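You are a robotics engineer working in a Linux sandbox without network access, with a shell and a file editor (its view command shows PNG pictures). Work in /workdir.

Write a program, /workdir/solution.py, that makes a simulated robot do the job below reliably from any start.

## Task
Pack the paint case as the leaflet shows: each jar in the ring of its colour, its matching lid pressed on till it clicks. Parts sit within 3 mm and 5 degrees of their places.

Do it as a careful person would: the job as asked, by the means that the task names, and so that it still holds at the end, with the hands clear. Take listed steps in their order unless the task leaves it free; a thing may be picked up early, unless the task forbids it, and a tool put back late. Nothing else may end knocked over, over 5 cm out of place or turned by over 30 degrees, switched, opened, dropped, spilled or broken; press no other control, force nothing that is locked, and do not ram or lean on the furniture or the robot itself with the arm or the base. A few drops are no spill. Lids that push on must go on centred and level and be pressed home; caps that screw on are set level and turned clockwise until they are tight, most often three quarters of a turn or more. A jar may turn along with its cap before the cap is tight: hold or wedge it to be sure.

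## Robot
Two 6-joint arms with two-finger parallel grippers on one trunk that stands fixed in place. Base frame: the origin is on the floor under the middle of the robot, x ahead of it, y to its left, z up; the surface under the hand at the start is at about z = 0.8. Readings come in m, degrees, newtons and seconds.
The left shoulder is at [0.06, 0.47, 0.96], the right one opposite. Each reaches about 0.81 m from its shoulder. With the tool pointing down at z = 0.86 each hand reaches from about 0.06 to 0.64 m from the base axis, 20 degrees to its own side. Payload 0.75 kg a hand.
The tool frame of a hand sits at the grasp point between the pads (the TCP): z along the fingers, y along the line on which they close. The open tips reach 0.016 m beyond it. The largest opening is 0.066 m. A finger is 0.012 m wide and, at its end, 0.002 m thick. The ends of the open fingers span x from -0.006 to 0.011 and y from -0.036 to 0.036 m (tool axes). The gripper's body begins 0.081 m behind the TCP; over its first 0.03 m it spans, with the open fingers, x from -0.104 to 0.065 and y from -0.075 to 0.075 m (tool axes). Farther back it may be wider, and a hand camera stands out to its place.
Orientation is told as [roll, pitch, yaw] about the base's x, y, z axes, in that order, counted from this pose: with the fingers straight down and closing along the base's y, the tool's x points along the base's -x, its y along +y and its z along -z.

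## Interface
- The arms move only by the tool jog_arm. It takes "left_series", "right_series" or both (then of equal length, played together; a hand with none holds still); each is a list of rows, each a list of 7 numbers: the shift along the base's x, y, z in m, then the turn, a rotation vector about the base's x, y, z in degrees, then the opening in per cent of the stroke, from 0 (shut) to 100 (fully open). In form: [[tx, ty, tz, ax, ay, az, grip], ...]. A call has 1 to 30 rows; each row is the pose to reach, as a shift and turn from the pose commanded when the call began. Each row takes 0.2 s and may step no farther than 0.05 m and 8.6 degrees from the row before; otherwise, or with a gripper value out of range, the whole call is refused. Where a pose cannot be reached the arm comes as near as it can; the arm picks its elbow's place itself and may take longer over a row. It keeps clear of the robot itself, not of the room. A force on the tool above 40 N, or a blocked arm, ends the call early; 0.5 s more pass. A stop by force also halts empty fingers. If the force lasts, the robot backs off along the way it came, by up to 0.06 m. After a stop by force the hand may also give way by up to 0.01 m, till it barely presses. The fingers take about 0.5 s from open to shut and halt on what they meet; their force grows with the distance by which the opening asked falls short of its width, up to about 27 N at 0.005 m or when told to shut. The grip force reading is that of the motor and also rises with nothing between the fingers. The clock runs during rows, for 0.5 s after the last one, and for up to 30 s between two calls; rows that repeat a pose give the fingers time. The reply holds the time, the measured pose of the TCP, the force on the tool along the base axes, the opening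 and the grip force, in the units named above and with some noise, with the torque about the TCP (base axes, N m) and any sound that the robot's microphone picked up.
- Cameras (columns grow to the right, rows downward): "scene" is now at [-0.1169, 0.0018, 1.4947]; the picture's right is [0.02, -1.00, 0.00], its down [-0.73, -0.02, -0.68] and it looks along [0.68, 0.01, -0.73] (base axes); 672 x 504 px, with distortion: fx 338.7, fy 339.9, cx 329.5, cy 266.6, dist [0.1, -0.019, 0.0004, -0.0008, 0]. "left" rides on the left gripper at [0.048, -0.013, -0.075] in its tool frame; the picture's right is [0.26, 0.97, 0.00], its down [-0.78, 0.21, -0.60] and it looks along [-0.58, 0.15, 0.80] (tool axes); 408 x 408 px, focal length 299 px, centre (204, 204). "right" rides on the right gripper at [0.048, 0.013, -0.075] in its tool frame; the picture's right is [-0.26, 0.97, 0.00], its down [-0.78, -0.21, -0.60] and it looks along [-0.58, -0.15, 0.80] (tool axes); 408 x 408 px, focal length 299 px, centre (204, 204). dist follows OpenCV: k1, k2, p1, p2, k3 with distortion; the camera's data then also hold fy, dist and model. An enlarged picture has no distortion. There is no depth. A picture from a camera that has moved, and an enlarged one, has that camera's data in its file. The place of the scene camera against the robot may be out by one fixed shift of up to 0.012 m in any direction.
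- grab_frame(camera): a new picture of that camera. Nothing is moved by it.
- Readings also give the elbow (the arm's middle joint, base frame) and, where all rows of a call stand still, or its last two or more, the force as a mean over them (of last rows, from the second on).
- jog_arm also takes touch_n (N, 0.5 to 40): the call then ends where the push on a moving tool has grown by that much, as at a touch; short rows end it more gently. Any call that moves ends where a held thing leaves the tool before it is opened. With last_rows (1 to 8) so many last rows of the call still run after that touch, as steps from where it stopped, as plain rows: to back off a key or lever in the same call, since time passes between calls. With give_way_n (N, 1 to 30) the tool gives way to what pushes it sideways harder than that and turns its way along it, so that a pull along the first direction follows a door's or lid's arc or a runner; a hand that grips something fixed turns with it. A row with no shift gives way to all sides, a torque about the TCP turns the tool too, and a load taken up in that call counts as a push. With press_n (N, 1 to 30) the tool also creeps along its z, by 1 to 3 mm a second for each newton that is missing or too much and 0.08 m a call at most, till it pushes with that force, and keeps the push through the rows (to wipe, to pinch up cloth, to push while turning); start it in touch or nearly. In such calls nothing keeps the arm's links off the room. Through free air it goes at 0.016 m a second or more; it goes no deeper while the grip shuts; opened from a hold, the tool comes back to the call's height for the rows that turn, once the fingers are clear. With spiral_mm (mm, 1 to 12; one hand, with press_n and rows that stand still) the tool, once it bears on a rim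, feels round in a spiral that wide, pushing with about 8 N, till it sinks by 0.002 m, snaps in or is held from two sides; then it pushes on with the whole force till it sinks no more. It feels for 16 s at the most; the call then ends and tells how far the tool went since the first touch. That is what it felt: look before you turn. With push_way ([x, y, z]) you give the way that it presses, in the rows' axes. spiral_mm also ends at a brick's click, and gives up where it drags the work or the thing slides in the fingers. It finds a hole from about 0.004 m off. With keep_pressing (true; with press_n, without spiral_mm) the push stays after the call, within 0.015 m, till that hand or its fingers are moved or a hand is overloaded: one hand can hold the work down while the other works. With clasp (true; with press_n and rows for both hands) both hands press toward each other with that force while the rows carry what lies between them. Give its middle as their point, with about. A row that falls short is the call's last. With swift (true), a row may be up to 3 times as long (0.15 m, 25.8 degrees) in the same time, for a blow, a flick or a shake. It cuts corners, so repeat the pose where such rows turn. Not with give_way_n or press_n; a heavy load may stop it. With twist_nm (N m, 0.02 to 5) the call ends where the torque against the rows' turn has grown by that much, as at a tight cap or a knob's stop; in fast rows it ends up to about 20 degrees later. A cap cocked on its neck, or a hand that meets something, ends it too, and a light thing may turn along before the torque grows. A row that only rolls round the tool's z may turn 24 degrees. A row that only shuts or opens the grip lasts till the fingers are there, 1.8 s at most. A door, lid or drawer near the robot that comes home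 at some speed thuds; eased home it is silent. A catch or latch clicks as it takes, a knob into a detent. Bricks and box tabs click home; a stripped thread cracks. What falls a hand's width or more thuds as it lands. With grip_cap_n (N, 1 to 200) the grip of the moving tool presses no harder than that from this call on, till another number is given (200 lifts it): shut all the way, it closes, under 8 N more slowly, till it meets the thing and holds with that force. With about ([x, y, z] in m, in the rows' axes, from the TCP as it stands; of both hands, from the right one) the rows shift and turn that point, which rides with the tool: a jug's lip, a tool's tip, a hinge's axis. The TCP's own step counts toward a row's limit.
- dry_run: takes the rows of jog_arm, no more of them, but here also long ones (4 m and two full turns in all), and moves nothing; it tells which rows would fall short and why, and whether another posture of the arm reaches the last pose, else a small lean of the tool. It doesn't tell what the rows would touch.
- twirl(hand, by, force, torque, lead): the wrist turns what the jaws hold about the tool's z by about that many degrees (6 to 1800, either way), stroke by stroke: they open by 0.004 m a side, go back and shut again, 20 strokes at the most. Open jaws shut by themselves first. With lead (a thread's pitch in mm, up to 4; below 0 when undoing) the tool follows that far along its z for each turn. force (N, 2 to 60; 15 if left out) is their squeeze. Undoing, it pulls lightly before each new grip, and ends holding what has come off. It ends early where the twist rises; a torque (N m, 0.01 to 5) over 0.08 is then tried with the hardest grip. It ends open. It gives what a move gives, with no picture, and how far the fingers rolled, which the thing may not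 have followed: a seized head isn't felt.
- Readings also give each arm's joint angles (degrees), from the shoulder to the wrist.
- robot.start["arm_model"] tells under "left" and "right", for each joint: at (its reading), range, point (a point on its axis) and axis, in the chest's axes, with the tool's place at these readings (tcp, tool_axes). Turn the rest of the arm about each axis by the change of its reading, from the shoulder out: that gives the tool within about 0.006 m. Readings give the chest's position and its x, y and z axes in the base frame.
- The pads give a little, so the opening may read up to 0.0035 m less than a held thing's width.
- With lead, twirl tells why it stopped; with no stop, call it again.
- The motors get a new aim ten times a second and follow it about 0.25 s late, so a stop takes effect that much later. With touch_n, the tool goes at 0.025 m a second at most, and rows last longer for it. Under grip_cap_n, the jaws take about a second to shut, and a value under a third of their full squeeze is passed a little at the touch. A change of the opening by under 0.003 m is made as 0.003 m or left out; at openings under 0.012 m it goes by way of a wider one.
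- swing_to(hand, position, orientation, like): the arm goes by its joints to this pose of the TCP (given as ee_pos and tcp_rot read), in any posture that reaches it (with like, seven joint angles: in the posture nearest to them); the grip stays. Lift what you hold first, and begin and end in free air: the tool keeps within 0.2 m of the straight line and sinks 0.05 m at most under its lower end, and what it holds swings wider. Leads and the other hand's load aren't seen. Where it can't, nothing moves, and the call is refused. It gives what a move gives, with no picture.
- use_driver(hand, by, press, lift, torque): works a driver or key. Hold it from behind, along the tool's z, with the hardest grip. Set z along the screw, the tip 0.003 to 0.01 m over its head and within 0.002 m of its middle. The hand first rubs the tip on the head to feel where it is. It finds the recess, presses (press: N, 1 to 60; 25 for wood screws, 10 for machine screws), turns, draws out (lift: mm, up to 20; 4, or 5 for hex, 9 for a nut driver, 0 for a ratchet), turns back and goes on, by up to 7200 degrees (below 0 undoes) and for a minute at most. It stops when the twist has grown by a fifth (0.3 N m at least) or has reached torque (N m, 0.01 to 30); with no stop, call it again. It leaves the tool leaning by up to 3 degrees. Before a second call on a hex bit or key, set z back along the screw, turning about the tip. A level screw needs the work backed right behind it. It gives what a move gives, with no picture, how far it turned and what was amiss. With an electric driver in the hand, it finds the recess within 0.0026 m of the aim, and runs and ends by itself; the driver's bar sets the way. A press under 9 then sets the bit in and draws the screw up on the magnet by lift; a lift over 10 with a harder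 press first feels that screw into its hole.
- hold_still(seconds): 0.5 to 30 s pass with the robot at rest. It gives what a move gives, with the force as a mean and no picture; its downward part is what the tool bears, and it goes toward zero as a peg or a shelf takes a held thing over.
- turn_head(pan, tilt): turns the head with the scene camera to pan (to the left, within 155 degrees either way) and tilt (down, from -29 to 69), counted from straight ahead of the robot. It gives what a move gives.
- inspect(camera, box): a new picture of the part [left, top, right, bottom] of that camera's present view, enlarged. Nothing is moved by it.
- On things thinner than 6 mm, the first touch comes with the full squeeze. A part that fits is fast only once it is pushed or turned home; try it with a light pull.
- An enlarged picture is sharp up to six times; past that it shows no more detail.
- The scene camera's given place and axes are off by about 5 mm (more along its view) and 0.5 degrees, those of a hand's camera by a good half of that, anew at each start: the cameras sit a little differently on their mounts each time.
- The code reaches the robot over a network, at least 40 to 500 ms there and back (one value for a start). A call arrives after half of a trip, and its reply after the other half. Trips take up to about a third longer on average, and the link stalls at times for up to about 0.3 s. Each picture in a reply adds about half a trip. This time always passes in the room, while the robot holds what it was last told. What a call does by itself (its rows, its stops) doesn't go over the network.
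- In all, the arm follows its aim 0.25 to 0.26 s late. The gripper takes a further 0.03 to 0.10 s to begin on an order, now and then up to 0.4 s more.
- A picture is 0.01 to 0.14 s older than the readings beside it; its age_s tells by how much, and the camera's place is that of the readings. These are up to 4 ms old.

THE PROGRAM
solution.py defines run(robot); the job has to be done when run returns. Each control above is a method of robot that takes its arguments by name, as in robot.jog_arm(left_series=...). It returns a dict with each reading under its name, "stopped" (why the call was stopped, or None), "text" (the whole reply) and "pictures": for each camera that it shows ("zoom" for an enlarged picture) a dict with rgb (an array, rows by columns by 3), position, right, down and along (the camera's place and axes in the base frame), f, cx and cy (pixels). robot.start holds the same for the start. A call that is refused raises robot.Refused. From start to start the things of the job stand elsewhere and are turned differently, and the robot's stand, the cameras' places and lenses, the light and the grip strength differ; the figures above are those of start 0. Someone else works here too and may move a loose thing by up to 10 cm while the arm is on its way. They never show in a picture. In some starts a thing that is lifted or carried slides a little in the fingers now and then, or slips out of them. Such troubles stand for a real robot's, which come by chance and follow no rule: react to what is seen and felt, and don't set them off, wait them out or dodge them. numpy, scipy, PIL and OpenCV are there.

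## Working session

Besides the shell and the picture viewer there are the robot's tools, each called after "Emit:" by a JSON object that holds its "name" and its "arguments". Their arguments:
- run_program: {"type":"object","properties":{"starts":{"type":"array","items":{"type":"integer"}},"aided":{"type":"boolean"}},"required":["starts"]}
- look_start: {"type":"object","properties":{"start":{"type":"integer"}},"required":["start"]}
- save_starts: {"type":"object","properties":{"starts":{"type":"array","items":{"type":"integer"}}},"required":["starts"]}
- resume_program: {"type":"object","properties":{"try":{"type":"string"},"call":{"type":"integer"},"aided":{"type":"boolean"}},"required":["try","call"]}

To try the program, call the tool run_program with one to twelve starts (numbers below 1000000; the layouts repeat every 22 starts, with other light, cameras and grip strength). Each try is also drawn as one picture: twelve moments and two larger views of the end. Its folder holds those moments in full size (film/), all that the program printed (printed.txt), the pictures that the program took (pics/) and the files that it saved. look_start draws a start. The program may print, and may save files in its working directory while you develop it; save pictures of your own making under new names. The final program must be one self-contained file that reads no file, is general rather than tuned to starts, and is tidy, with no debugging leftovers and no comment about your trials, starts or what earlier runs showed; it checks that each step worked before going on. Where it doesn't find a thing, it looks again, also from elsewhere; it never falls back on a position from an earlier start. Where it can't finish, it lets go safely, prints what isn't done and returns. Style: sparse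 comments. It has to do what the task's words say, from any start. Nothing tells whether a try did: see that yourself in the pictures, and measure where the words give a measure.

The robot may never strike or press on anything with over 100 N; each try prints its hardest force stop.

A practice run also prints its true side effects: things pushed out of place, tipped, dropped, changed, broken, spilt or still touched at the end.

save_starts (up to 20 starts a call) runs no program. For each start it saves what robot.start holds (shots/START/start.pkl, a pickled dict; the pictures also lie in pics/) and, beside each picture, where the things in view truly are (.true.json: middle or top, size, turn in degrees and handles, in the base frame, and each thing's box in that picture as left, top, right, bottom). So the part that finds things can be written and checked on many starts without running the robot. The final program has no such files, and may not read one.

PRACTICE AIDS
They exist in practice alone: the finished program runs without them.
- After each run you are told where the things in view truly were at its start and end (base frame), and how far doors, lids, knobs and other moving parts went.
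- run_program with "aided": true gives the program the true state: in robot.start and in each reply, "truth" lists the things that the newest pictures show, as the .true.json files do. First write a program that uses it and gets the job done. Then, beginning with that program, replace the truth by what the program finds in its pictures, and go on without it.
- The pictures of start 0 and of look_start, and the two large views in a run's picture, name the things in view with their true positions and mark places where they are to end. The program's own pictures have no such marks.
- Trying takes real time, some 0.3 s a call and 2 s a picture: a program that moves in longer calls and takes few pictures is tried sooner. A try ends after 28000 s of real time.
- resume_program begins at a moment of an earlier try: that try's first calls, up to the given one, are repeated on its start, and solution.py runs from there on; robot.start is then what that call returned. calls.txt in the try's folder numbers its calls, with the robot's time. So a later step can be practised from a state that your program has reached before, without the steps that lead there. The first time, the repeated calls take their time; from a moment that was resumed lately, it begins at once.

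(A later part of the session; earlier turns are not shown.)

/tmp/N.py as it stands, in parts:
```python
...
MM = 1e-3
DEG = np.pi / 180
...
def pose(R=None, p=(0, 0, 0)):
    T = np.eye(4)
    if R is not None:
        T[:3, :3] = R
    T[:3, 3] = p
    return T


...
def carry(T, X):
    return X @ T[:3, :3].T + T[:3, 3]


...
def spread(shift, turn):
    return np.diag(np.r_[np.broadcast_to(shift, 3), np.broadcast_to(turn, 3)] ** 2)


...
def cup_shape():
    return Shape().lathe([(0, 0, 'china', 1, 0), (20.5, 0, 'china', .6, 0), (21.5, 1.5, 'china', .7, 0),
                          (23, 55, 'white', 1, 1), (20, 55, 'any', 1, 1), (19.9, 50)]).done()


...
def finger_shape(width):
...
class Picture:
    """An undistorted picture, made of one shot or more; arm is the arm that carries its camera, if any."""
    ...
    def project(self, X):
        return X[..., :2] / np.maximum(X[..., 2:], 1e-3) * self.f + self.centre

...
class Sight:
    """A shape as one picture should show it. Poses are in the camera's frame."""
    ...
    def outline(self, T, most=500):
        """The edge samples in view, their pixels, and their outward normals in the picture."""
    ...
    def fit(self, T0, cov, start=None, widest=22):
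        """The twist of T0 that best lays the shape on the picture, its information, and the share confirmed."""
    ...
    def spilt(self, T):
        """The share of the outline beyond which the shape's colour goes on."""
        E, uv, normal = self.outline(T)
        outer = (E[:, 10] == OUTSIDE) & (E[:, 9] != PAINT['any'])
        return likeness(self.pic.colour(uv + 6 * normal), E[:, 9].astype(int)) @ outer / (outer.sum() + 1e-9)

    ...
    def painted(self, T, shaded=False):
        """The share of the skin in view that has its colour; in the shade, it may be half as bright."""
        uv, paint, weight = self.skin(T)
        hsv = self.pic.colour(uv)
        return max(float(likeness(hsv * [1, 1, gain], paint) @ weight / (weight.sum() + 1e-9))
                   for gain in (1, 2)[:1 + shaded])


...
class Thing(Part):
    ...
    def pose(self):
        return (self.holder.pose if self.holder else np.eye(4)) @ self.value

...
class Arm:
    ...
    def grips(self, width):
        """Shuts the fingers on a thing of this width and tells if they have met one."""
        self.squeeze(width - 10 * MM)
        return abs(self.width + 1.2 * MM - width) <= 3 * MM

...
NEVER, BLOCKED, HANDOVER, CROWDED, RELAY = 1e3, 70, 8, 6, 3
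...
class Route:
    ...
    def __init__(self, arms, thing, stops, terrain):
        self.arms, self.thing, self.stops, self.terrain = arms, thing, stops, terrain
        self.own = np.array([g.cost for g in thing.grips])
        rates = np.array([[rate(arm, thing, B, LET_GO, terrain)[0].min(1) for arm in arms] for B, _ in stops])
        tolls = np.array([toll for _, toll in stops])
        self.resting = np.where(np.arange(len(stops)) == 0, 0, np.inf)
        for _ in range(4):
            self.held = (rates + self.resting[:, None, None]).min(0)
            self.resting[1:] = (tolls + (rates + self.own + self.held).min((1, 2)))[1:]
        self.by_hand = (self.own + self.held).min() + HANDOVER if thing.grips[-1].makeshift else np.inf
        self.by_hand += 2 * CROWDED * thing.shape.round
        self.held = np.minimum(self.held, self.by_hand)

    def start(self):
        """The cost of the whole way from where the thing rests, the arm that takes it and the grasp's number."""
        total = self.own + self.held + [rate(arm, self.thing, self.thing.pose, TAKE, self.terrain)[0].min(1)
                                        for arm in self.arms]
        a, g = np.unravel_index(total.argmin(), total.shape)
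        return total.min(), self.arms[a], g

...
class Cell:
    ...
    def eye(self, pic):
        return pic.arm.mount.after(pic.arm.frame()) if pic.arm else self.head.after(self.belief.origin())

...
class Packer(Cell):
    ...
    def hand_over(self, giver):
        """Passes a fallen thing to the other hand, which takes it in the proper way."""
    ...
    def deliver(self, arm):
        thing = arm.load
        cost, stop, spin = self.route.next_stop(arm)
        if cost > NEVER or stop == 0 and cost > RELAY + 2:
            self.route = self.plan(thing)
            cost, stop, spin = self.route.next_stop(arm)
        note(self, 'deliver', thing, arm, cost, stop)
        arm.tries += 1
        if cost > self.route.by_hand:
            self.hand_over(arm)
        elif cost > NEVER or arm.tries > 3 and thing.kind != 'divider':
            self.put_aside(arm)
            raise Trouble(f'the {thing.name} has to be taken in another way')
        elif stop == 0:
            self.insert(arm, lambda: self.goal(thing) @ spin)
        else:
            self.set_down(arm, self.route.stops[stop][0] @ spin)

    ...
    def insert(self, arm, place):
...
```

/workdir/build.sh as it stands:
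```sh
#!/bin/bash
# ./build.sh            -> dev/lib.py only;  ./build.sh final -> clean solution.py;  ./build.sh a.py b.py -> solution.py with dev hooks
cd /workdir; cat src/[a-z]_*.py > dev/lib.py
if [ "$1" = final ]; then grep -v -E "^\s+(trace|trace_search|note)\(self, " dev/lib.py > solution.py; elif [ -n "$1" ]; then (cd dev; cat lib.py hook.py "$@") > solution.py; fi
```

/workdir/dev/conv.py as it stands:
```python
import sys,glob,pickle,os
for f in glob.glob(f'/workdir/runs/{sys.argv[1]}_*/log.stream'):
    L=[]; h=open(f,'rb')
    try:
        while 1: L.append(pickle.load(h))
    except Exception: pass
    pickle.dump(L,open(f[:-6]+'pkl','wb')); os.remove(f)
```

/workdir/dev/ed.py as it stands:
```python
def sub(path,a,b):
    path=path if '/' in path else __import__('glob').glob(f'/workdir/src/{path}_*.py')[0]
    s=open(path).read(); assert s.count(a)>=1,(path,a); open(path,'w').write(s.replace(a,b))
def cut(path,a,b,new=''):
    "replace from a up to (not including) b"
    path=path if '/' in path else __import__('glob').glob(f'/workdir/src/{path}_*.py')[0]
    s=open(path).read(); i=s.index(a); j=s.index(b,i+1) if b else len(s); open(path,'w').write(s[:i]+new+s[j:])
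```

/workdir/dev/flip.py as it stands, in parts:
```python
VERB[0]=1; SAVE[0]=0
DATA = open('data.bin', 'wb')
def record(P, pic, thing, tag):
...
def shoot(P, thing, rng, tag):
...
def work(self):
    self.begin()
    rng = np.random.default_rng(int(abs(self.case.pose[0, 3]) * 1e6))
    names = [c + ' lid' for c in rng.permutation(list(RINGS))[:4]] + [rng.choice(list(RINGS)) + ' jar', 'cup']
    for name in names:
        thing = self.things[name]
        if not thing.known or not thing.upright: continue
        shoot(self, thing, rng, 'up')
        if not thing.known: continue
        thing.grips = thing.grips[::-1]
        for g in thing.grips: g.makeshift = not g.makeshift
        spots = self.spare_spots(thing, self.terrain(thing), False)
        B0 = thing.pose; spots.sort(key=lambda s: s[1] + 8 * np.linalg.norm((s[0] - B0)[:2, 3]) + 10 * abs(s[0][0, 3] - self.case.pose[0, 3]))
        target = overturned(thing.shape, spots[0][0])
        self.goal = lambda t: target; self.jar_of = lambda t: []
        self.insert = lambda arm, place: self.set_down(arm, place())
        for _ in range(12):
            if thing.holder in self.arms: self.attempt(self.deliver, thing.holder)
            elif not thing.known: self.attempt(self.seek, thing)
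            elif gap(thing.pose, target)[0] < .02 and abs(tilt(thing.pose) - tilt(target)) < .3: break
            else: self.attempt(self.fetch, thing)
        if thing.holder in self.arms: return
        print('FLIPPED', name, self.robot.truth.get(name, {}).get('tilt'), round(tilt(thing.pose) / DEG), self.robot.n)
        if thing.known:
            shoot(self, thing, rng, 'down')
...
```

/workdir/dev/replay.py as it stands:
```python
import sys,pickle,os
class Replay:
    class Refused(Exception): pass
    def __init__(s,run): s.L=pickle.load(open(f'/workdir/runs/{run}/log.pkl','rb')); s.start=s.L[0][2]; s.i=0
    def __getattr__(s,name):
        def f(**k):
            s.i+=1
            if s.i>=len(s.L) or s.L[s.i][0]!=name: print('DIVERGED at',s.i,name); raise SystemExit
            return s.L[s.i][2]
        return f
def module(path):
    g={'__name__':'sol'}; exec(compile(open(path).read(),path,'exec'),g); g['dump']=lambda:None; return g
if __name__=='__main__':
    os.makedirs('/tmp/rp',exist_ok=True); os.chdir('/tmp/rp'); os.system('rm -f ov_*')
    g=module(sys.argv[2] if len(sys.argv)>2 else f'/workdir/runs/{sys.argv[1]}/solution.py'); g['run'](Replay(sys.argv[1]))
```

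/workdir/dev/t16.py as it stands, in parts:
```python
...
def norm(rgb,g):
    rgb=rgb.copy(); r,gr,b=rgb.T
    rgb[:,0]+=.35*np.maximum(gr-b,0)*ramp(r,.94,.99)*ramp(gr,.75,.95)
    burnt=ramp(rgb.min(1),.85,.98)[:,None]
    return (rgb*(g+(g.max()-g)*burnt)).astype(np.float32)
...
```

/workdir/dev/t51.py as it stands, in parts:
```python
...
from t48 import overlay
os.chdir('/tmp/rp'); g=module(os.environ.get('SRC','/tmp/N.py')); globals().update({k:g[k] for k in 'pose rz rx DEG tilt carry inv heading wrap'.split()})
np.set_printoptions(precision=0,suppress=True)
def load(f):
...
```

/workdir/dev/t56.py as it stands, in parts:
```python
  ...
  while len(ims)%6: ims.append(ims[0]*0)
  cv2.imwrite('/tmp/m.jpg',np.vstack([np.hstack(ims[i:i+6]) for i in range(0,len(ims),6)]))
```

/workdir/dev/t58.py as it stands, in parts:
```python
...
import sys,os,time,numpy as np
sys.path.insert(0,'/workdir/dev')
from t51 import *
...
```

Emit:
{"name": "run_program", "arguments": {"starts": [2029,2030,2031,2024,2025,2027], "aided": true}}

```text
start 2029: the program ran to its end; ended at 213 s after 88 calls; force stops 0; side effects: pc lid2 is still touched; picture: runs/043_start2029/film.png
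truly, at the start (base frame, m): beech paint case middle [0.45, 0.058, 0.817], turned -96.0 degrees; white pigment jar middle [0.42, 0.434, 0.831], turned -90.0 degrees; yellow pigment jar middle [0.49, 0.362, 0.831], turned -90.0 degrees; red pigment jar middle [0.539, 0.546, 0.827], turned 118.0 degrees; green pigment jar middle [0.49, 0.29, 0.831], turned -90.0 degrees; blue pigment jar middle [0.441, 0.493, 0.831], turned 20.0 degrees; black pigment jar middle [0.521, 0.426, 0.831], turned 171.0 degrees; pale divider middle [0.436, -0.231, 0.828], turned -90.0 degrees; dark divider middle [0.486, -0.231, 0.828], turned -90.0 degrees; teal stone muller middle [0.502, -0.385, 0.844], turned 135.0 degrees; brown binder bottle middle [0.341, -0.165, 0.851], turned 175.0 degrees; white mixing cup middle [0.355, -0.386, 0.836], turned 107.0 degrees; pink brush soap middle [0.394, -0.238, 0.837], turned -179.0 degrees; white jar lid middle [0.321, 0.543, 0.811], turned 171.0 degrees; yellow jar lid middle [0.331, 0.369, 0.814], turned -156.0 degrees; red jar lid middle [0.42, 0.29, 0.814], turned -90.0 degrees
truly, at the end (base frame, m): beech paint case middle [0.45, 0.058, 0.817], turned -96.0 degrees; white pigment jar middle [0.42, 0.434, 0.831], turned -90.0 degrees; yellow pigment jar middle [0.49, 0.362, 0.831], turned -90.0 degrees; red pigment jar middle [0.539, 0.546, 0.827], turned 118.0 degrees; green pigment jar middle [0.49, 0.29, 0.831], turned -90.0 degrees; blue pigment jar middle [0.441, 0.493, 0.831], turned 20.0 degrees; black pigment jar middle [0.521, 0.426, 0.831], turned 171.0 degrees; pale divider middle [0.436, -0.231, 0.828], turned -90.0 degrees; dark divider middle [0.486, -0.231, 0.828], turned -90.0 degrees; teal stone muller middle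 [0.502, -0.385, 0.844], turned 135.0 degrees; brown binder bottle middle [0.341, -0.165, 0.851], turned 175.0 degrees; white mixing cup middle [0.355, -0.386, 0.836], turned 107.0 degrees; pink brush soap middle [0.394, -0.238, 0.837], turned -179.0 degrees; white jar lid middle [0.321, 0.543, 0.811], turned 171.0 degrees; yellow jar lid middle [0.331, 0.369, 0.814], turned -156.0 degrees; red jar lid middle [0.288, -0.5, 1.12], turned 106.0 degrees
the red lid cannot be handed over
the red lid cannot be handed over
the red lid cannot be handed over
the red lid cannot be handed over
the red lid cannot be handed over
the red lid cannot be handed over
the red lid cannot be handed over
the red lid cannot be handed over
the red lid cannot be handed over
The case is packed.
END calls 88 t=345 clock=212 260152

start 2030: the program ran to its end; ended at 211 s after 101 calls; force stops 0; side effects: pc lid5 is still touched; picture: runs/043_start2030/film.png
truly, at the start (base frame, m): beech paint case middle [0.38, 0.01, 0.817], turned -90.0 degrees; white pigment jar middle [0.37, 0.384, 0.831], turned -90.0 degrees; yellow pigment jar middle [0.44, 0.312, 0.831], turned -90.0 degrees; red pigment jar middle [0.463, 0.51, 0.827], turned -144.0 degrees; green pigment jar middle [0.49, 0.424, 0.827], turned -78.0 degrees; blue pigment jar middle [0.342, 0.461, 0.831], turned -49.0 degrees; black pigment jar middle [0.43, 0.41, 0.831], turned -5.0 degrees; pale divider middle [0.4, -0.275, 0.828], turned -90.0 degrees; dark divider middle [0.45, -0.275, 0.828], turned -90.0 degrees; teal stone muller middle [0.438, -0.403, 0.844], turned 67.0 degrees; brown binder bottle middle [0.33, -0.198, 0.851], turned 144.0 degrees; white mixing cup middle [0.3, -0.432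, 0.836], turned -67.0 degrees; pink brush soap middle [0.307, -0.299, 0.837], turned 11.0 degrees; white jar lid middle [0.264, 0.452, 0.813], turned 54.0 degrees; yellow jar lid middle [0.293, 0.323, 0.814], turned 106.0 degrees; red jar lid middle [0.311, 0.217, 0.814], turned 81.0 degrees
truly, at the end (base frame, m): beech paint case middle [0.38, 0.01, 0.817], turned -90.0 degrees; white pigment jar middle [0.37, 0.384, 0.831], turned -90.0 degrees; yellow pigment jar middle [0.44, 0.312, 0.831], turned -90.0 degrees; red pigment jar middle [0.463, 0.51, 0.827], turned -144.0 degrees; green pigment jar middle [0.49, 0.424, 0.827], turned -78.0 degrees; blue pigment jar middle [0.342, 0.461, 0.831], turned -49.0 degrees; black pigment jar middle [0.43, 0.41, 0.831], turned -5.0 degrees; pale divider middle [0.4, -0.275, 0.828], turned -90.0 degrees; dark divider middle [0.45, -0.275, 0.828], turned -90.0 degrees; teal stone muller middle [0.438, -0.403, 0.844], turned 67.0 degrees; brown binder bottle middle [0.33, -0.198, 0.851], turned 144.0 degrees; white mixing cup middle [0.3, -0.432, 0.836], turned -67.0 degrees; pink brush soap middle [0.307, -0.299, 0.837], turned 11.0 degrees; white jar lid middle [0.264, 0.452, 0.813], turned 54.0 degrees; yellow jar lid middle [0.293, 0.323, 0.814], turned 106.0 degrees; red jar lid middle [0.311, 0.217, 0.814], turned 81.0 degrees
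the black lid has to be taken in another way
the black lid cannot be handed over
the black lid cannot be handed over
the black lid cannot be handed over
the black lid cannot be handed over
the black lid cannot be handed over
the black lid cannot be handed over
the black lid cannot be handed over
the black lid cannot be handed over
The case is packed.
END calls 101 t=353 clock=211 273400

start 2031: the program ran to its end; ended at 226 s after 92 calls; force stops 0; side effects: pc lid3 is still touched; picture: runs/043_start2031/film.png
truly, at the start (base frame, m): beech paint case middle [0.409, 0.054, 0.817], turned -82.0 degrees; white pigment jar middle [0.37, 0.434, 0.831], turned -90.0 degrees; yellow pigment jar middle [0.471, 0.354, 0.831], turned 161.0 degrees; red pigment jar middle [0.431, 0.522, 0.831], turned -128.0 degrees; green pigment jar middle [0.513, 0.277, 0.818], turned 94.0 degrees; blue pigment jar middle [0.337, 0.526, 0.831], turned -68.0 degrees; black pigment jar middle [0.466, 0.414, 0.831], turned 8.0 degrees; pale divider middle [0.4, -0.225, 0.828], turned -90.0 degrees; dark divider middle [0.45, -0.225, 0.828], turned -90.0 degrees; teal stone muller middle [0.388, -0.4, 0.841], turned -124.0 degrees; brown binder bottle middle [0.351, -0.176, 0.851], turned -1.0 degrees; white mixing cup middle [0.282, -0.355, 0.836], turned -109.0 degrees; pink brush soap middle [0.288, -0.249, 0.837], turned 142.0 degrees; white jar lid middle [0.267, 0.538, 0.812], turned 76.0 degrees; yellow jar lid middle [0.3, 0.362, 0.814], turned -90.0 degrees; red jar lid middle [0.37, 0.29, 0.814], turned -90.0 degrees
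truly, at the end (base frame, m): beech paint case middle [0.409, 0.054, 0.817], turned -82.0 degrees; white pigment jar middle [0.369, 0.436, 0.831], turned -91.0 degrees; yellow pigment jar middle [0.469, 0.355, 0.831], turned 161.0 degrees; red pigment jar middle [0.431, 0.523, 0.831], turned -128.0 degrees; green pigment jar middle [0.513, 0.277, 0.818], turned 94.0 degrees; blue pigment jar middle [0.336, 0.528, 0.831], turned -68.0 degrees; black pigment jar middle [0.465, 0.415, 0.831], turned 7.0 degrees; pale divider middle [0.4, -0.225, 0.828], turned -90.0 degrees; dark divider middle [0.45, -0.225, 0.828], turned -90.0 degrees; teal stone muller middle [0.388, -0.4, 0.841], turned -124.0 degrees; brown binder bottle middle [0.351, -0.176, 0.851], turned -1.0 degrees; white mixing cup middle [0.282, -0.355, 0.836], turned -109.0 degrees; pink brush soap middle [0.288, -0.249, 0.837], turned 142.0 degrees; white jar lid middle [0.267, 0.539, 0.812], turned 77.0 degrees; yellow jar lid middle [0.298, 0.364, 0.814], turned -90.0 degrees; red jar lid middle [0.368, 0.291, 0.814], turned -90.0 degrees
the green lid cannot be handed over
the green lid cannot be handed over
the green lid cannot be handed over
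the green lid cannot be handed over
the green lid cannot be handed over
the green lid cannot be handed over
the green lid cannot be handed over
the green lid cannot be handed over
the green lid cannot be handed over
The case is packed.
END calls 92 t=374 clock=226 261088

start 2024: the program ran to its end; ended at 189 s after 87 calls; force stops 0; side effects: pc lid2 is still touched; picture: runs/043_start2024/film.png
truly, at the start (base frame, m): beech paint case middle [0.47, -0.001, 0.817], turned -96.0 degrees; white pigment jar middle [0.47, 0.384, 0.831], turned -90.0 degrees; yellow pigment jar middle [0.57, 0.323, 0.831], turned -31.0 degrees; red pigment jar middle [0.54, 0.456, 0.831], turned -90.0 degrees; green pigment jar middle [0.603, 0.256, 0.826], turned 166.0 degrees; blue pigment jar middle [0.481, 0.487, 0.831], turned 134.0 degrees; black pigment jar middle [0.526, 0.388, 0.831], turned 139.0 degrees; pale divider middle [0.5, -0.275, 0.828], turned -90.0 degrees; dark divider middle [0.55, -0.275, 0.828], turned -90.0 degrees; teal stone muller middle [0.522, -0.451, 0.841], turned 79.0 degrees; brown binder bottle middle [0.37, -0.243, 0.851], turned -89.0 degrees; white mixing cup middle [0.454, -0.394, 0.836], turned 92.0 degrees; pink brush soap middle [0.459, -0.274, 0.837], turned 171.0 degrees; white jar lid middle [0.395, 0.502, 0.812], turned 68.0 degrees; yellow jar lid middle [0.392, 0.363, 0.814], turned 127.0 degrees; red jar lid middle [0.47, 0.24, 0.814], turned -90.0 degrees
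truly, at the end (base frame, m): beech paint case middle [0.47, -0.001, 0.817], turned -96.0 degrees; white pigment jar middle [0.47, 0.384, 0.831], turned -90.0 degrees; yellow pigment jar middle [0.57, 0.323, 0.831], turned -31.0 degrees; red pigment jar middle [0.54, 0.456, 0.831], turned -90.0 degrees; green pigment jar middle [0.603, 0.256, 0.826], turned 166.0 degrees; blue pigment jar middle [0.481, 0.487, 0.831], turned 134.0 degrees; black pigment jar middle [0.526, 0.388, 0.831], turned 139.0 degrees; pale divider middle [0.5, -0.275, 0.828], turned -90.0 degrees; dark divider middle [0.55, -0.275, 0.828], turned -90.0 degrees; teal stone muller middle [0.522, -0.451, 0.841], turned 79.0 degrees; brown binder bottle middle [0.37, -0.243, 0.851], turned -89.0 degrees; white mixing cup middle [0.454, -0.394, 0.836], turned 92.0 degrees; pink brush soap middle [0.459, -0.274, 0.837], turned 171.0 degrees; white jar lid middle [0.395, 0.502, 0.812], turned 68.0 degrees; yellow jar lid middle [0.392, 0.363, 0.814], turned 127.0 degrees; red jar lid middle [0.292, -0.492, 1.119], turned 106.0 degrees
the red lid cannot be handed over
the red lid cannot be handed over
the red lid cannot be handed over
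the red lid cannot be handed over
the red lid cannot be handed over
the red lid cannot be handed over
the red lid cannot be handed over
the red lid cannot be handed over
the red lid cannot be handed over
The case is packed.
END calls 87 t=320 clock=189 269396

start 2025: the program ran to its end; ended at 538 s after 274 calls; force stops 0; side effects: pc lid5 is still touched; picture: runs/043_start2025/film.png
truly, at the start (base frame, m): beech paint case middle [0.421, 0.057, 0.817], turned -94.0 degrees; white pigment jar middle [0.411, 0.435, 0.831], turned -87.0 degrees; yellow pigment jar middle [0.503, 0.333, 0.831], turned -81.0 degrees; red pigment jar middle [0.506, 0.522, 0.831], turned -4.0 degrees; green pigment jar middle [0.54, 0.268, 0.827], turned 81.0 degrees; blue pigment jar middle [0.407, 0.507, 0.831], turned -87.0 degrees; black pigment jar middle [0.475, 0.418, 0.831], turned 8.0 degrees; pale divider middle [0.45, -0.225, 0.828], turned -90.0 degrees; dark divider middle [0.5, -0.225, 0.828], turned -90.0 degrees; teal stone muller middle [0.509, -0.402, 0.84], turned -107.0 degrees; brown binder bottle middle [0.328, -0.218, 0.851], turned -87.0 degrees; white mixing cup middle [0.351, -0.356, 0.836], turned 56.0 degrees; pink brush soap middle [0.385, -0.243, 0.837], turned 1.0 degrees; white jar lid middle [0.316, 0.504, 0.814], turned 3.0 degrees; yellow jar lid middle [0.345, 0.359, 0.814], turned -87.0 degrees; red jar lid middle [0.419, 0.291, 0.814], turned -87.0 degrees
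truly, at the end (base frame, m): beech paint case middle [0.421, 0.057, 0.817], turned -94.0 degrees; white pigment jar middle [0.411, 0.435, 0.831], turned -87.0 degrees; yellow pigment jar middle [0.503, 0.333, 0.831], turned -81.0 degrees; red pigment jar middle [0.506, 0.522, 0.831], turned -4.0 degrees; green pigment jar middle [0.54, 0.268, 0.827], turned 81.0 degrees; blue pigment jar middle [0.407, 0.507, 0.831], turned -87.0 degrees; black pigment jar middle [0.475, 0.418, 0.831], turned 8.0 degrees; pale divider middle [0.449, -0.225, 0.828], turned -90.0 degrees; dark divider middle [0.499, -0.225, 0.828], turned -90.0 degrees; teal stone muller middle [0.509, -0.402, 0.84], turned -107.0 degrees; brown binder bottle middle [0.327, -0.218, 0.851], turned -86.0 degrees; white mixing cup middle [0.351, -0.356, 0.836], turned 56.0 degrees; pink brush soap middle [0.384, -0.243, 0.837], turned 1.0 degrees; white jar lid middle [0.311, 0.186, 0.806], turned 161.0 degrees; yellow jar lid middle [0.386, -0.181, 0.814], turned 42.0 degrees; red jar lid middle [0.419, 0.291, 0.814], turned -87.0 degrees
the white lid has to be taken in another way
FLIPPED white lid 180 179 114
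FLIPPED yellow lid 180 179 199
the black lid cannot be handed over
the black lid cannot be handed over
the black lid cannot be handed over
the black lid cannot be handed over
the black lid cannot be handed over
the black lid cannot be handed over
the black lid cannot be handed over
the black lid cannot be handed over
the black lid cannot be handed over
The case is packed.
END calls 274 t=636 clock=538 258352

start 2027: the program ran to its end; ended at 245 s after 90 calls; force stops 0; side effects: pc lid0 is still touched; picture: runs/043_start2027/film.png
truly, at the start (base frame, m): beech paint case middle [0.478, 0.053, 0.817], turned -88.0 degrees; white pigment jar middle [0.478, 0.424, 0.831], turned -141.0 degrees; yellow pigment jar middle [0.613, 0.362, 0.818], turned 93.0 degrees; red pigment jar middle [0.547, 0.54, 0.831], turned -70.0 degrees; green pigment jar middle [0.54, 0.29, 0.831], turned -90.0 degrees; blue pigment jar middle [0.473, 0.525, 0.831], turned -102.0 degrees; black pigment jar middle [0.613, 0.45, 0.818], turned -87.0 degrees; pale divider middle [0.494, -0.233, 0.828], turned -85.0 degrees; dark divider middle [0.544, -0.229, 0.828], turned -85.0 degrees; teal stone muller middle [0.526, -0.356, 0.844], turned -85.0 degrees; brown binder bottle middle [0.431, -0.158, 0.851], turned -37.0 degrees; white mixing cup middle [0.356, -0.365, 0.832], turned -43.0 degrees; pink brush soap middle [0.35, -0.271, 0.834], turned -83.0 degrees; white jar lid middle [0.384, 0.501, 0.814], turned 24.0 degrees; yellow jar lid middle [0.373, 0.373, 0.814], turned -93.0 degrees; red jar lid middle [0.441, 0.303, 0.814], turned -110.0 degrees
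truly, at the end (base frame, m): beech paint case middle [0.478, 0.053, 0.817], turned -88.0 degrees; white pigment jar middle [0.478, 0.424, 0.831], turned -141.0 degrees; yellow pigment jar middle [0.613, 0.362, 0.818], turned 93.0 degrees; red pigment jar middle [0.547, 0.54, 0.831], turned -70.0 degrees; green pigment jar middle [0.54, 0.29, 0.831], turned -90.0 degrees; blue pigment jar middle [0.473, 0.525, 0.831], turned -102.0 degrees; black pigment jar middle [0.613, 0.45, 0.818], turned -87.0 degrees; pale divider middle [0.494, -0.233, 0.828], turned -85.0 degrees; dark divider middle [0.544, -0.229, 0.828], turned -85.0 degrees; teal stone muller middle [0.526, -0.356, 0.844], turned -85.0 degrees; brown binder bottle middle [0.431, -0.158, 0.851], turned -37.0 degrees; white mixing cup middle [0.356, -0.365, 0.832], turned -43.0 degrees; pink brush soap middle [0.35, -0.271, 0.834], turned -83.0 degrees; white jar lid middle [0.304, -0.504, 1.124], turned 85.0 degrees; yellow jar lid middle [0.373, 0.373, 0.814], turned -93.0 degrees; red jar lid middle [0.441, 0.303, 0.814], turned -110.0 degrees
the white lid cannot be handed over
the white lid cannot be handed over
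the white lid cannot be handed over
the white lid cannot be handed over
the white lid cannot be handed over
the white lid cannot be handed over
the white lid cannot be handed over
the white lid cannot be handed over
the white lid cannot be handed over
The case is packed.
END calls 90 t=352 clock=245 266376
```

```bash
cd /workdir; python3 dev/conv.py 043; for s in 2029 2030 2025; do echo == $s; grep -v search runs/043_start$s/log.txt | cut -c1-200 | grep -v -E "cannot be" | head -22; done
```

```text
== 2029
[50] fetch red lid left cost 20.3 lean 0 pinch [0. 0. 8.] tilt 0 stops 11 t=205 clock=117
[61] fetch red lid left cost 20.2 lean 0 pinch [0.  0.  6.5] tilt 2 stops 11 t=222 clock=129
   [63] left green jar share 0.47 paint 0.14 d [-1.45 -1.45  0.82] [-0.23  0.07 -0.19] mah 1.2 LOST [39.37 48.75 66.65  0.39  0.44  0.48  0.25  0.3   0.39]
   [67] left green jar share 0.38 paint 0.00 d [-1.73 -1.1   1.38] [-0.23  0.08 -0.06] mah 1.0 LOST [39.03 41.66 47.97  0.39  0.43  0.46  0.27  0.35  0.43]
  [70] grasp red lid [ 0.15  0.36  0.3  -0.37 -0.44 -0.23] lean 1 z 0.8064
  [73] deliver red lid cost 1013.3 stop 5 w 36.4 [ 0.   -0.    1.    0.32  0.07  0.8 ]
  [73] meeting red lid left at [ 0.4  -0.05  1.03] up [0.   0.91 0.42] long [ 0.87 -0.21  0.45] giver z [ 0.01 -0.9  -0.43] taker z [ 0.32  0.93 -0.18] pinch [0.  0.  5.6]
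  [86] deliver red lid cost 1002.2 stop 0 w 36.4 
  [86] deliver red lid cost 1002.2 stop 0 w 36.4 
  [86] deliver red lid cost 1002.2 stop 0 w 36.4 
  [86] deliver red lid cost 1002.2 stop 0 w 36.4 
  [86] deliver red lid cost 1002.2 stop 0 w 36.4 
  [86] deliver red lid cost 1002.2 stop 0 w 36.4 
  [86] deliver red lid cost 1002.2 stop 0 w 36.4 
  [86] deliver red lid cost 1002.2 stop 0 w 36.4 
  [86] deliver red lid cost 1002.2 stop 0 w 36.4 
The case is packed.
END calls 88 t=345 clock=212 260152
== 2030
[51] fetch black lid left cost 20.3 lean 0 pinch [0.  0.  6.5] tilt 0 stops 10 t=215 clock=119
[62] fetch black lid left cost 20.2 lean 8 pinch [0.  0.  6.5] tilt 5 stops 10 t=231 clock=129
the black lid has to be taken in another way
[74] fetch black lid left cost 20.3 lean 0 pinch [0.  0.  6.5] tilt 0 stops 10 t=248 clock=141
  [83] grasp black lid [-0.74  0.46 -0.46  0.02  0.13 -0.13] lean 0 z 0.8078
  [86] deliver black lid cost 1013.7 stop 2 w 36.5 [0.   0.   1.   0.27 0.17 0.8 ]
  [86] meeting black lid left at [ 0.4  -0.05  1.03] up [-0.78  0.45  0.42] long [-0.62 -0.64 -0.45] giver z [ 0.78 -0.46 -0.43] taker z [-0.64  0.74 -0.18] pinch [-0.   0.   5.6]
  [100] swing black lid 0.41/0.96 0.13/0.96 0.15/0.97 0.14/0.97 0.19/0.96 0.18/0.96 0.41/0.96 0.23/0.95 0.40/0.95 0.40/0.95 0.19/0.96 0.17/0.97
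  [100] deliver black lid cost 1002.2 stop 0 w 36.1 
  [100] deliver black lid cost 1002.2 stop 0 w 36.1 
  [100] deliver black lid cost 1002.2 stop 0 w 36.1 
  [100] deliver black lid cost 1002.2 stop 0 w 36.1 
  [100] deliver black lid cost 1002.2 stop 0 w 36.1 
  [100] deliver black lid cost 1002.2 stop 0 w 36.1 
  [100] deliver black lid cost 1002.2 stop 0 w 36.1 
  [100] deliver black lid cost 1002.2 stop 0 w 36.1 
The case is packed.
END calls 101 t=353 clock=211 273400
== 2025
[52] fetch white lid left cost 20.2 lean 0 pinch [0.  0.  6.5] tilt 3 stops 5 t=226 clock=138
[63] fetch white lid left cost 20.1 lean 8 pinch [0.  0.  6.5] tilt 5 stops 6 t=240 clock=148
the white lid has to be taken in another way
[75] fetch white lid left cost 20.3 lean 0 pinch [0. 0. 8.] tilt 0 stops 6 t=254 clock=158
  [84] grasp white lid [-1.72 -0.69 -0.7  -0.12  0.57  0.23] lean 1 z 0.8076
  [87] deliver white lid cost 1013.8 stop 3 w 36.8 [ 0.   -0.    1.    0.31  0.19  0.8 ]
  [87] meeting white lid left at [ 0.4  -0.05  1.03] up [0.   0.91 0.42] long [ 0.87 -0.21  0.45] giver z [ 0.01 -0.9  -0.43] taker z [ 0.32  0.93 -0.18] pinch [0.  0.  3.6]
  [101] swing white lid 0.38/0.97 0.17/0.97 0.10/0.98 0.12/0.97 0.12/0.97 0.38/0.97 0.38/0.97 0.37/0.97 0.33/0.98 0.30/0.98 0.22/0.96 0.12/0.97
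  [101] deliver white lid cost 1.2 stop 0 w 36.8 
  [104] swing white lid 0.44/0.96 0.12/0.96 0.08/0.97 0.05/0.95 0.12/0.97 0.44/0.96 0.44/0.96 0.44/0.96 0.36/0.95 0.35/0.95 0.20/0.95 0.09/0.97
  [111] sunk white lid [-0.46 -0.19  1.65 -0.31 -0.32  0.  ] true@111 [-1.27  1.36  0.7 ] tilt 179
FLIPPED white lid 180 179 114
[152] fetch yellow lid left cost 20.7 lean 0 pinch [0.  0.  6.5] tilt 4 stops 6 t=409 clock=313
[163] fetch yellow lid left cost 20.6 lean 0 pinch [0.  0.  6.5] tilt 3 stops 6 t=423 clock=324
  [172] grasp yellow lid [-0.57 -0.35  0.02  0.01  0.09  0.01] lean 0 z 0.8075
  [175] deliver yellow lid cost 1015.5 stop 3 w 36.8 [ 0.   -0.    1.    0.35  0.51  0.8 ]
  [175] meeting yellow lid left at [0.4  0.05 1.03] up [0.   0.91 0.42] long [ 0.87  0.21 -0.45] giver z [ 0.01 -0.91 -0.42] taker z [-0.26  0.96 -0.06] pinch [-0.   0.   3.6]
  [188] deliver yellow lid cost 0.5 stop 0 w 37.1 
  [191] swing yellow lid 0.47/0.97 0.29/0.98 0.06/0.97 0.17/0.98 0.29/0.99 0.47/0.97 0.47/0.97 0.43/0.98 0.41/0.98 0.30/0.98 0.09/0.97 0.05/0.97
  [196] sunk yellow lid [-0.5  -0.98  7.59 -0.    0.03  0.  ] true@196 [-0.1  -3.58  8.69] tilt 180
FLIPPED yellow lid 180 179 199
[235] fetch black lid left cost 20.3 lean 0 pinch [0. 0. 8.] tilt 1 stops 6 t=545 clock=459
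```

```bash
cd /workdir; python3 - <<'E'
import sys; sys.path.insert(0,'/workdir/dev')
from ed import sub,cut
cut('h',"        self.by_hand = (self.own","\n    def start(self)",'''        toll = HANDOVER + 2 * CROWDED * thing.shape.round if thing.grips[-1].makeshift else np.inf
        for _ in range(2):
            self.by_hand = (self.own + self.held).min(1)[::-1] + toll
            self.held = np.minimum(self.held, self.by_hand[:, None])
''')
sub('j','''        if cost > self.route.by_hand:
            self.hand_over(arm)
        elif cost > NEVER or arm.tries > 3 and thing.kind != 'divider':
''','''        weary = arm.tries > 3 and thing.kind != 'divider'
        if cost > self.route.by_hand[self.arms.index(arm)] and not weary:
            self.hand_over(arm)
        elif cost > NEVER or weary:
''')
p='/workdir/dev/flip.py'
sub(p,"8 * np.linalg.norm((s[0] - B0)[:2, 3]) + 10 * abs(s[0][0, 3] - self.case.pose[0, 3]))","20 * max(s[0][1, 3] * np.sign(B0[1, 3]) - .1, 0) + 5 * abs(s[0][0, 3] - self.case.pose[0, 3]))")
sub(p,"        shoot(self, thing, rng, 'up')\n","        if name in names[:1] + names[-2:]: shoot(self, thing, rng, 'up')\n")
E
cat > dev/t59.py <<'E'
"lid data: overlays.  t59 FILTER DATA..."
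import sys,os,pickle,glob,numpy as np,cv2
sys.path.insert(0,'/workdir/dev')
from replay import module
os.chdir('/tmp/rp'); g=module(os.environ.get('SRC','/tmp/N.py')); globals().update({k:v for k,v in g.items() if k[0]!='_' and k not in('print','run')})
def items(pats):
    for f in sorted(sum((glob.glob(f'/workdir/runs/{p}/data.bin') for p in pats),[])):
        h=open(f,'rb')
        while True:
            try: d=pickle.load(h)
            except Exception: break
            d['run']=f.split('/')[-2]; yield d
SH={}
def sight(d):
    n=d['name']
    if n not in SH: SH[n]=cup_shape() if n=='cup' else (lid_shape if 'lid' in n else jar_shape)(n.split()[0])
    pic=Picture(d['shots'],d['gain'],True if d['hand'] else None)
    return Sight(pic,SH[n],d['eye'][2,:3],[(finger_shape(d['hand'][1]),d['hand'][0],-.8*MM)] if d['hand'] else [])
def crop(s,T,dots=True,size=200):
    c=s.pic.project(carry(T,s.shape.middle)); r=s.shape.radius*s.pic.f/T[2,3]*1.1; k=size/2/r
    M=np.c_[np.eye(2)*k,size/2-k*(c-.5)]; im=cv2.warpAffine((s.pic.rgb.clip(0,1)**.6*255).astype('u1')[...,::-1].copy(),M,(size,size),flags=cv2.INTER_CUBIC)
    if dots:
        for u in s.outline(T,900)[1][::2]: cv2.circle(im,tuple((((u-c)*k+size/2)*16).astype(int)),12,(255,255,0),-1,cv2.LINE_AA,4)
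    return im
def sheet(ims,w=8):
    while len(ims)%w: ims.append(ims[0]*0)
    cv2.imwrite('/tmp/m.jpg',np.vstack([np.hstack(ims[i:i+w]) for i in range(0,len(ims),w)]))
if __name__=='__main__':
    ims=[]
    for d in items(sys.argv[2:]):
        if sys.argv[1] not in d['name']+' '+d['tag']: continue
        s=sight(d); T=d['T']; sh=s.fit(T,spread(.3*MM,.5*DEG))[2]
        a,b=crop(s,T,False),crop(s,T); cv2.putText(b,f"{sh:.2f} {s.painted(T):.2f} {s.spilt(T):.2f}",(2,12),0,.45,(0,255,255),1); ims+=[a,b]
    sheet(ims[:48])
E
./build.sh flip.py; cp solution.py /tmp/N.py; sed -i "s/^DATA = open('data.bin', 'wb')/DATA = open('data.bin', 'ab')/" /tmp/N.py; python3 dev/t59.py "lid down" 043_start2025
```

```text
(no output)
```

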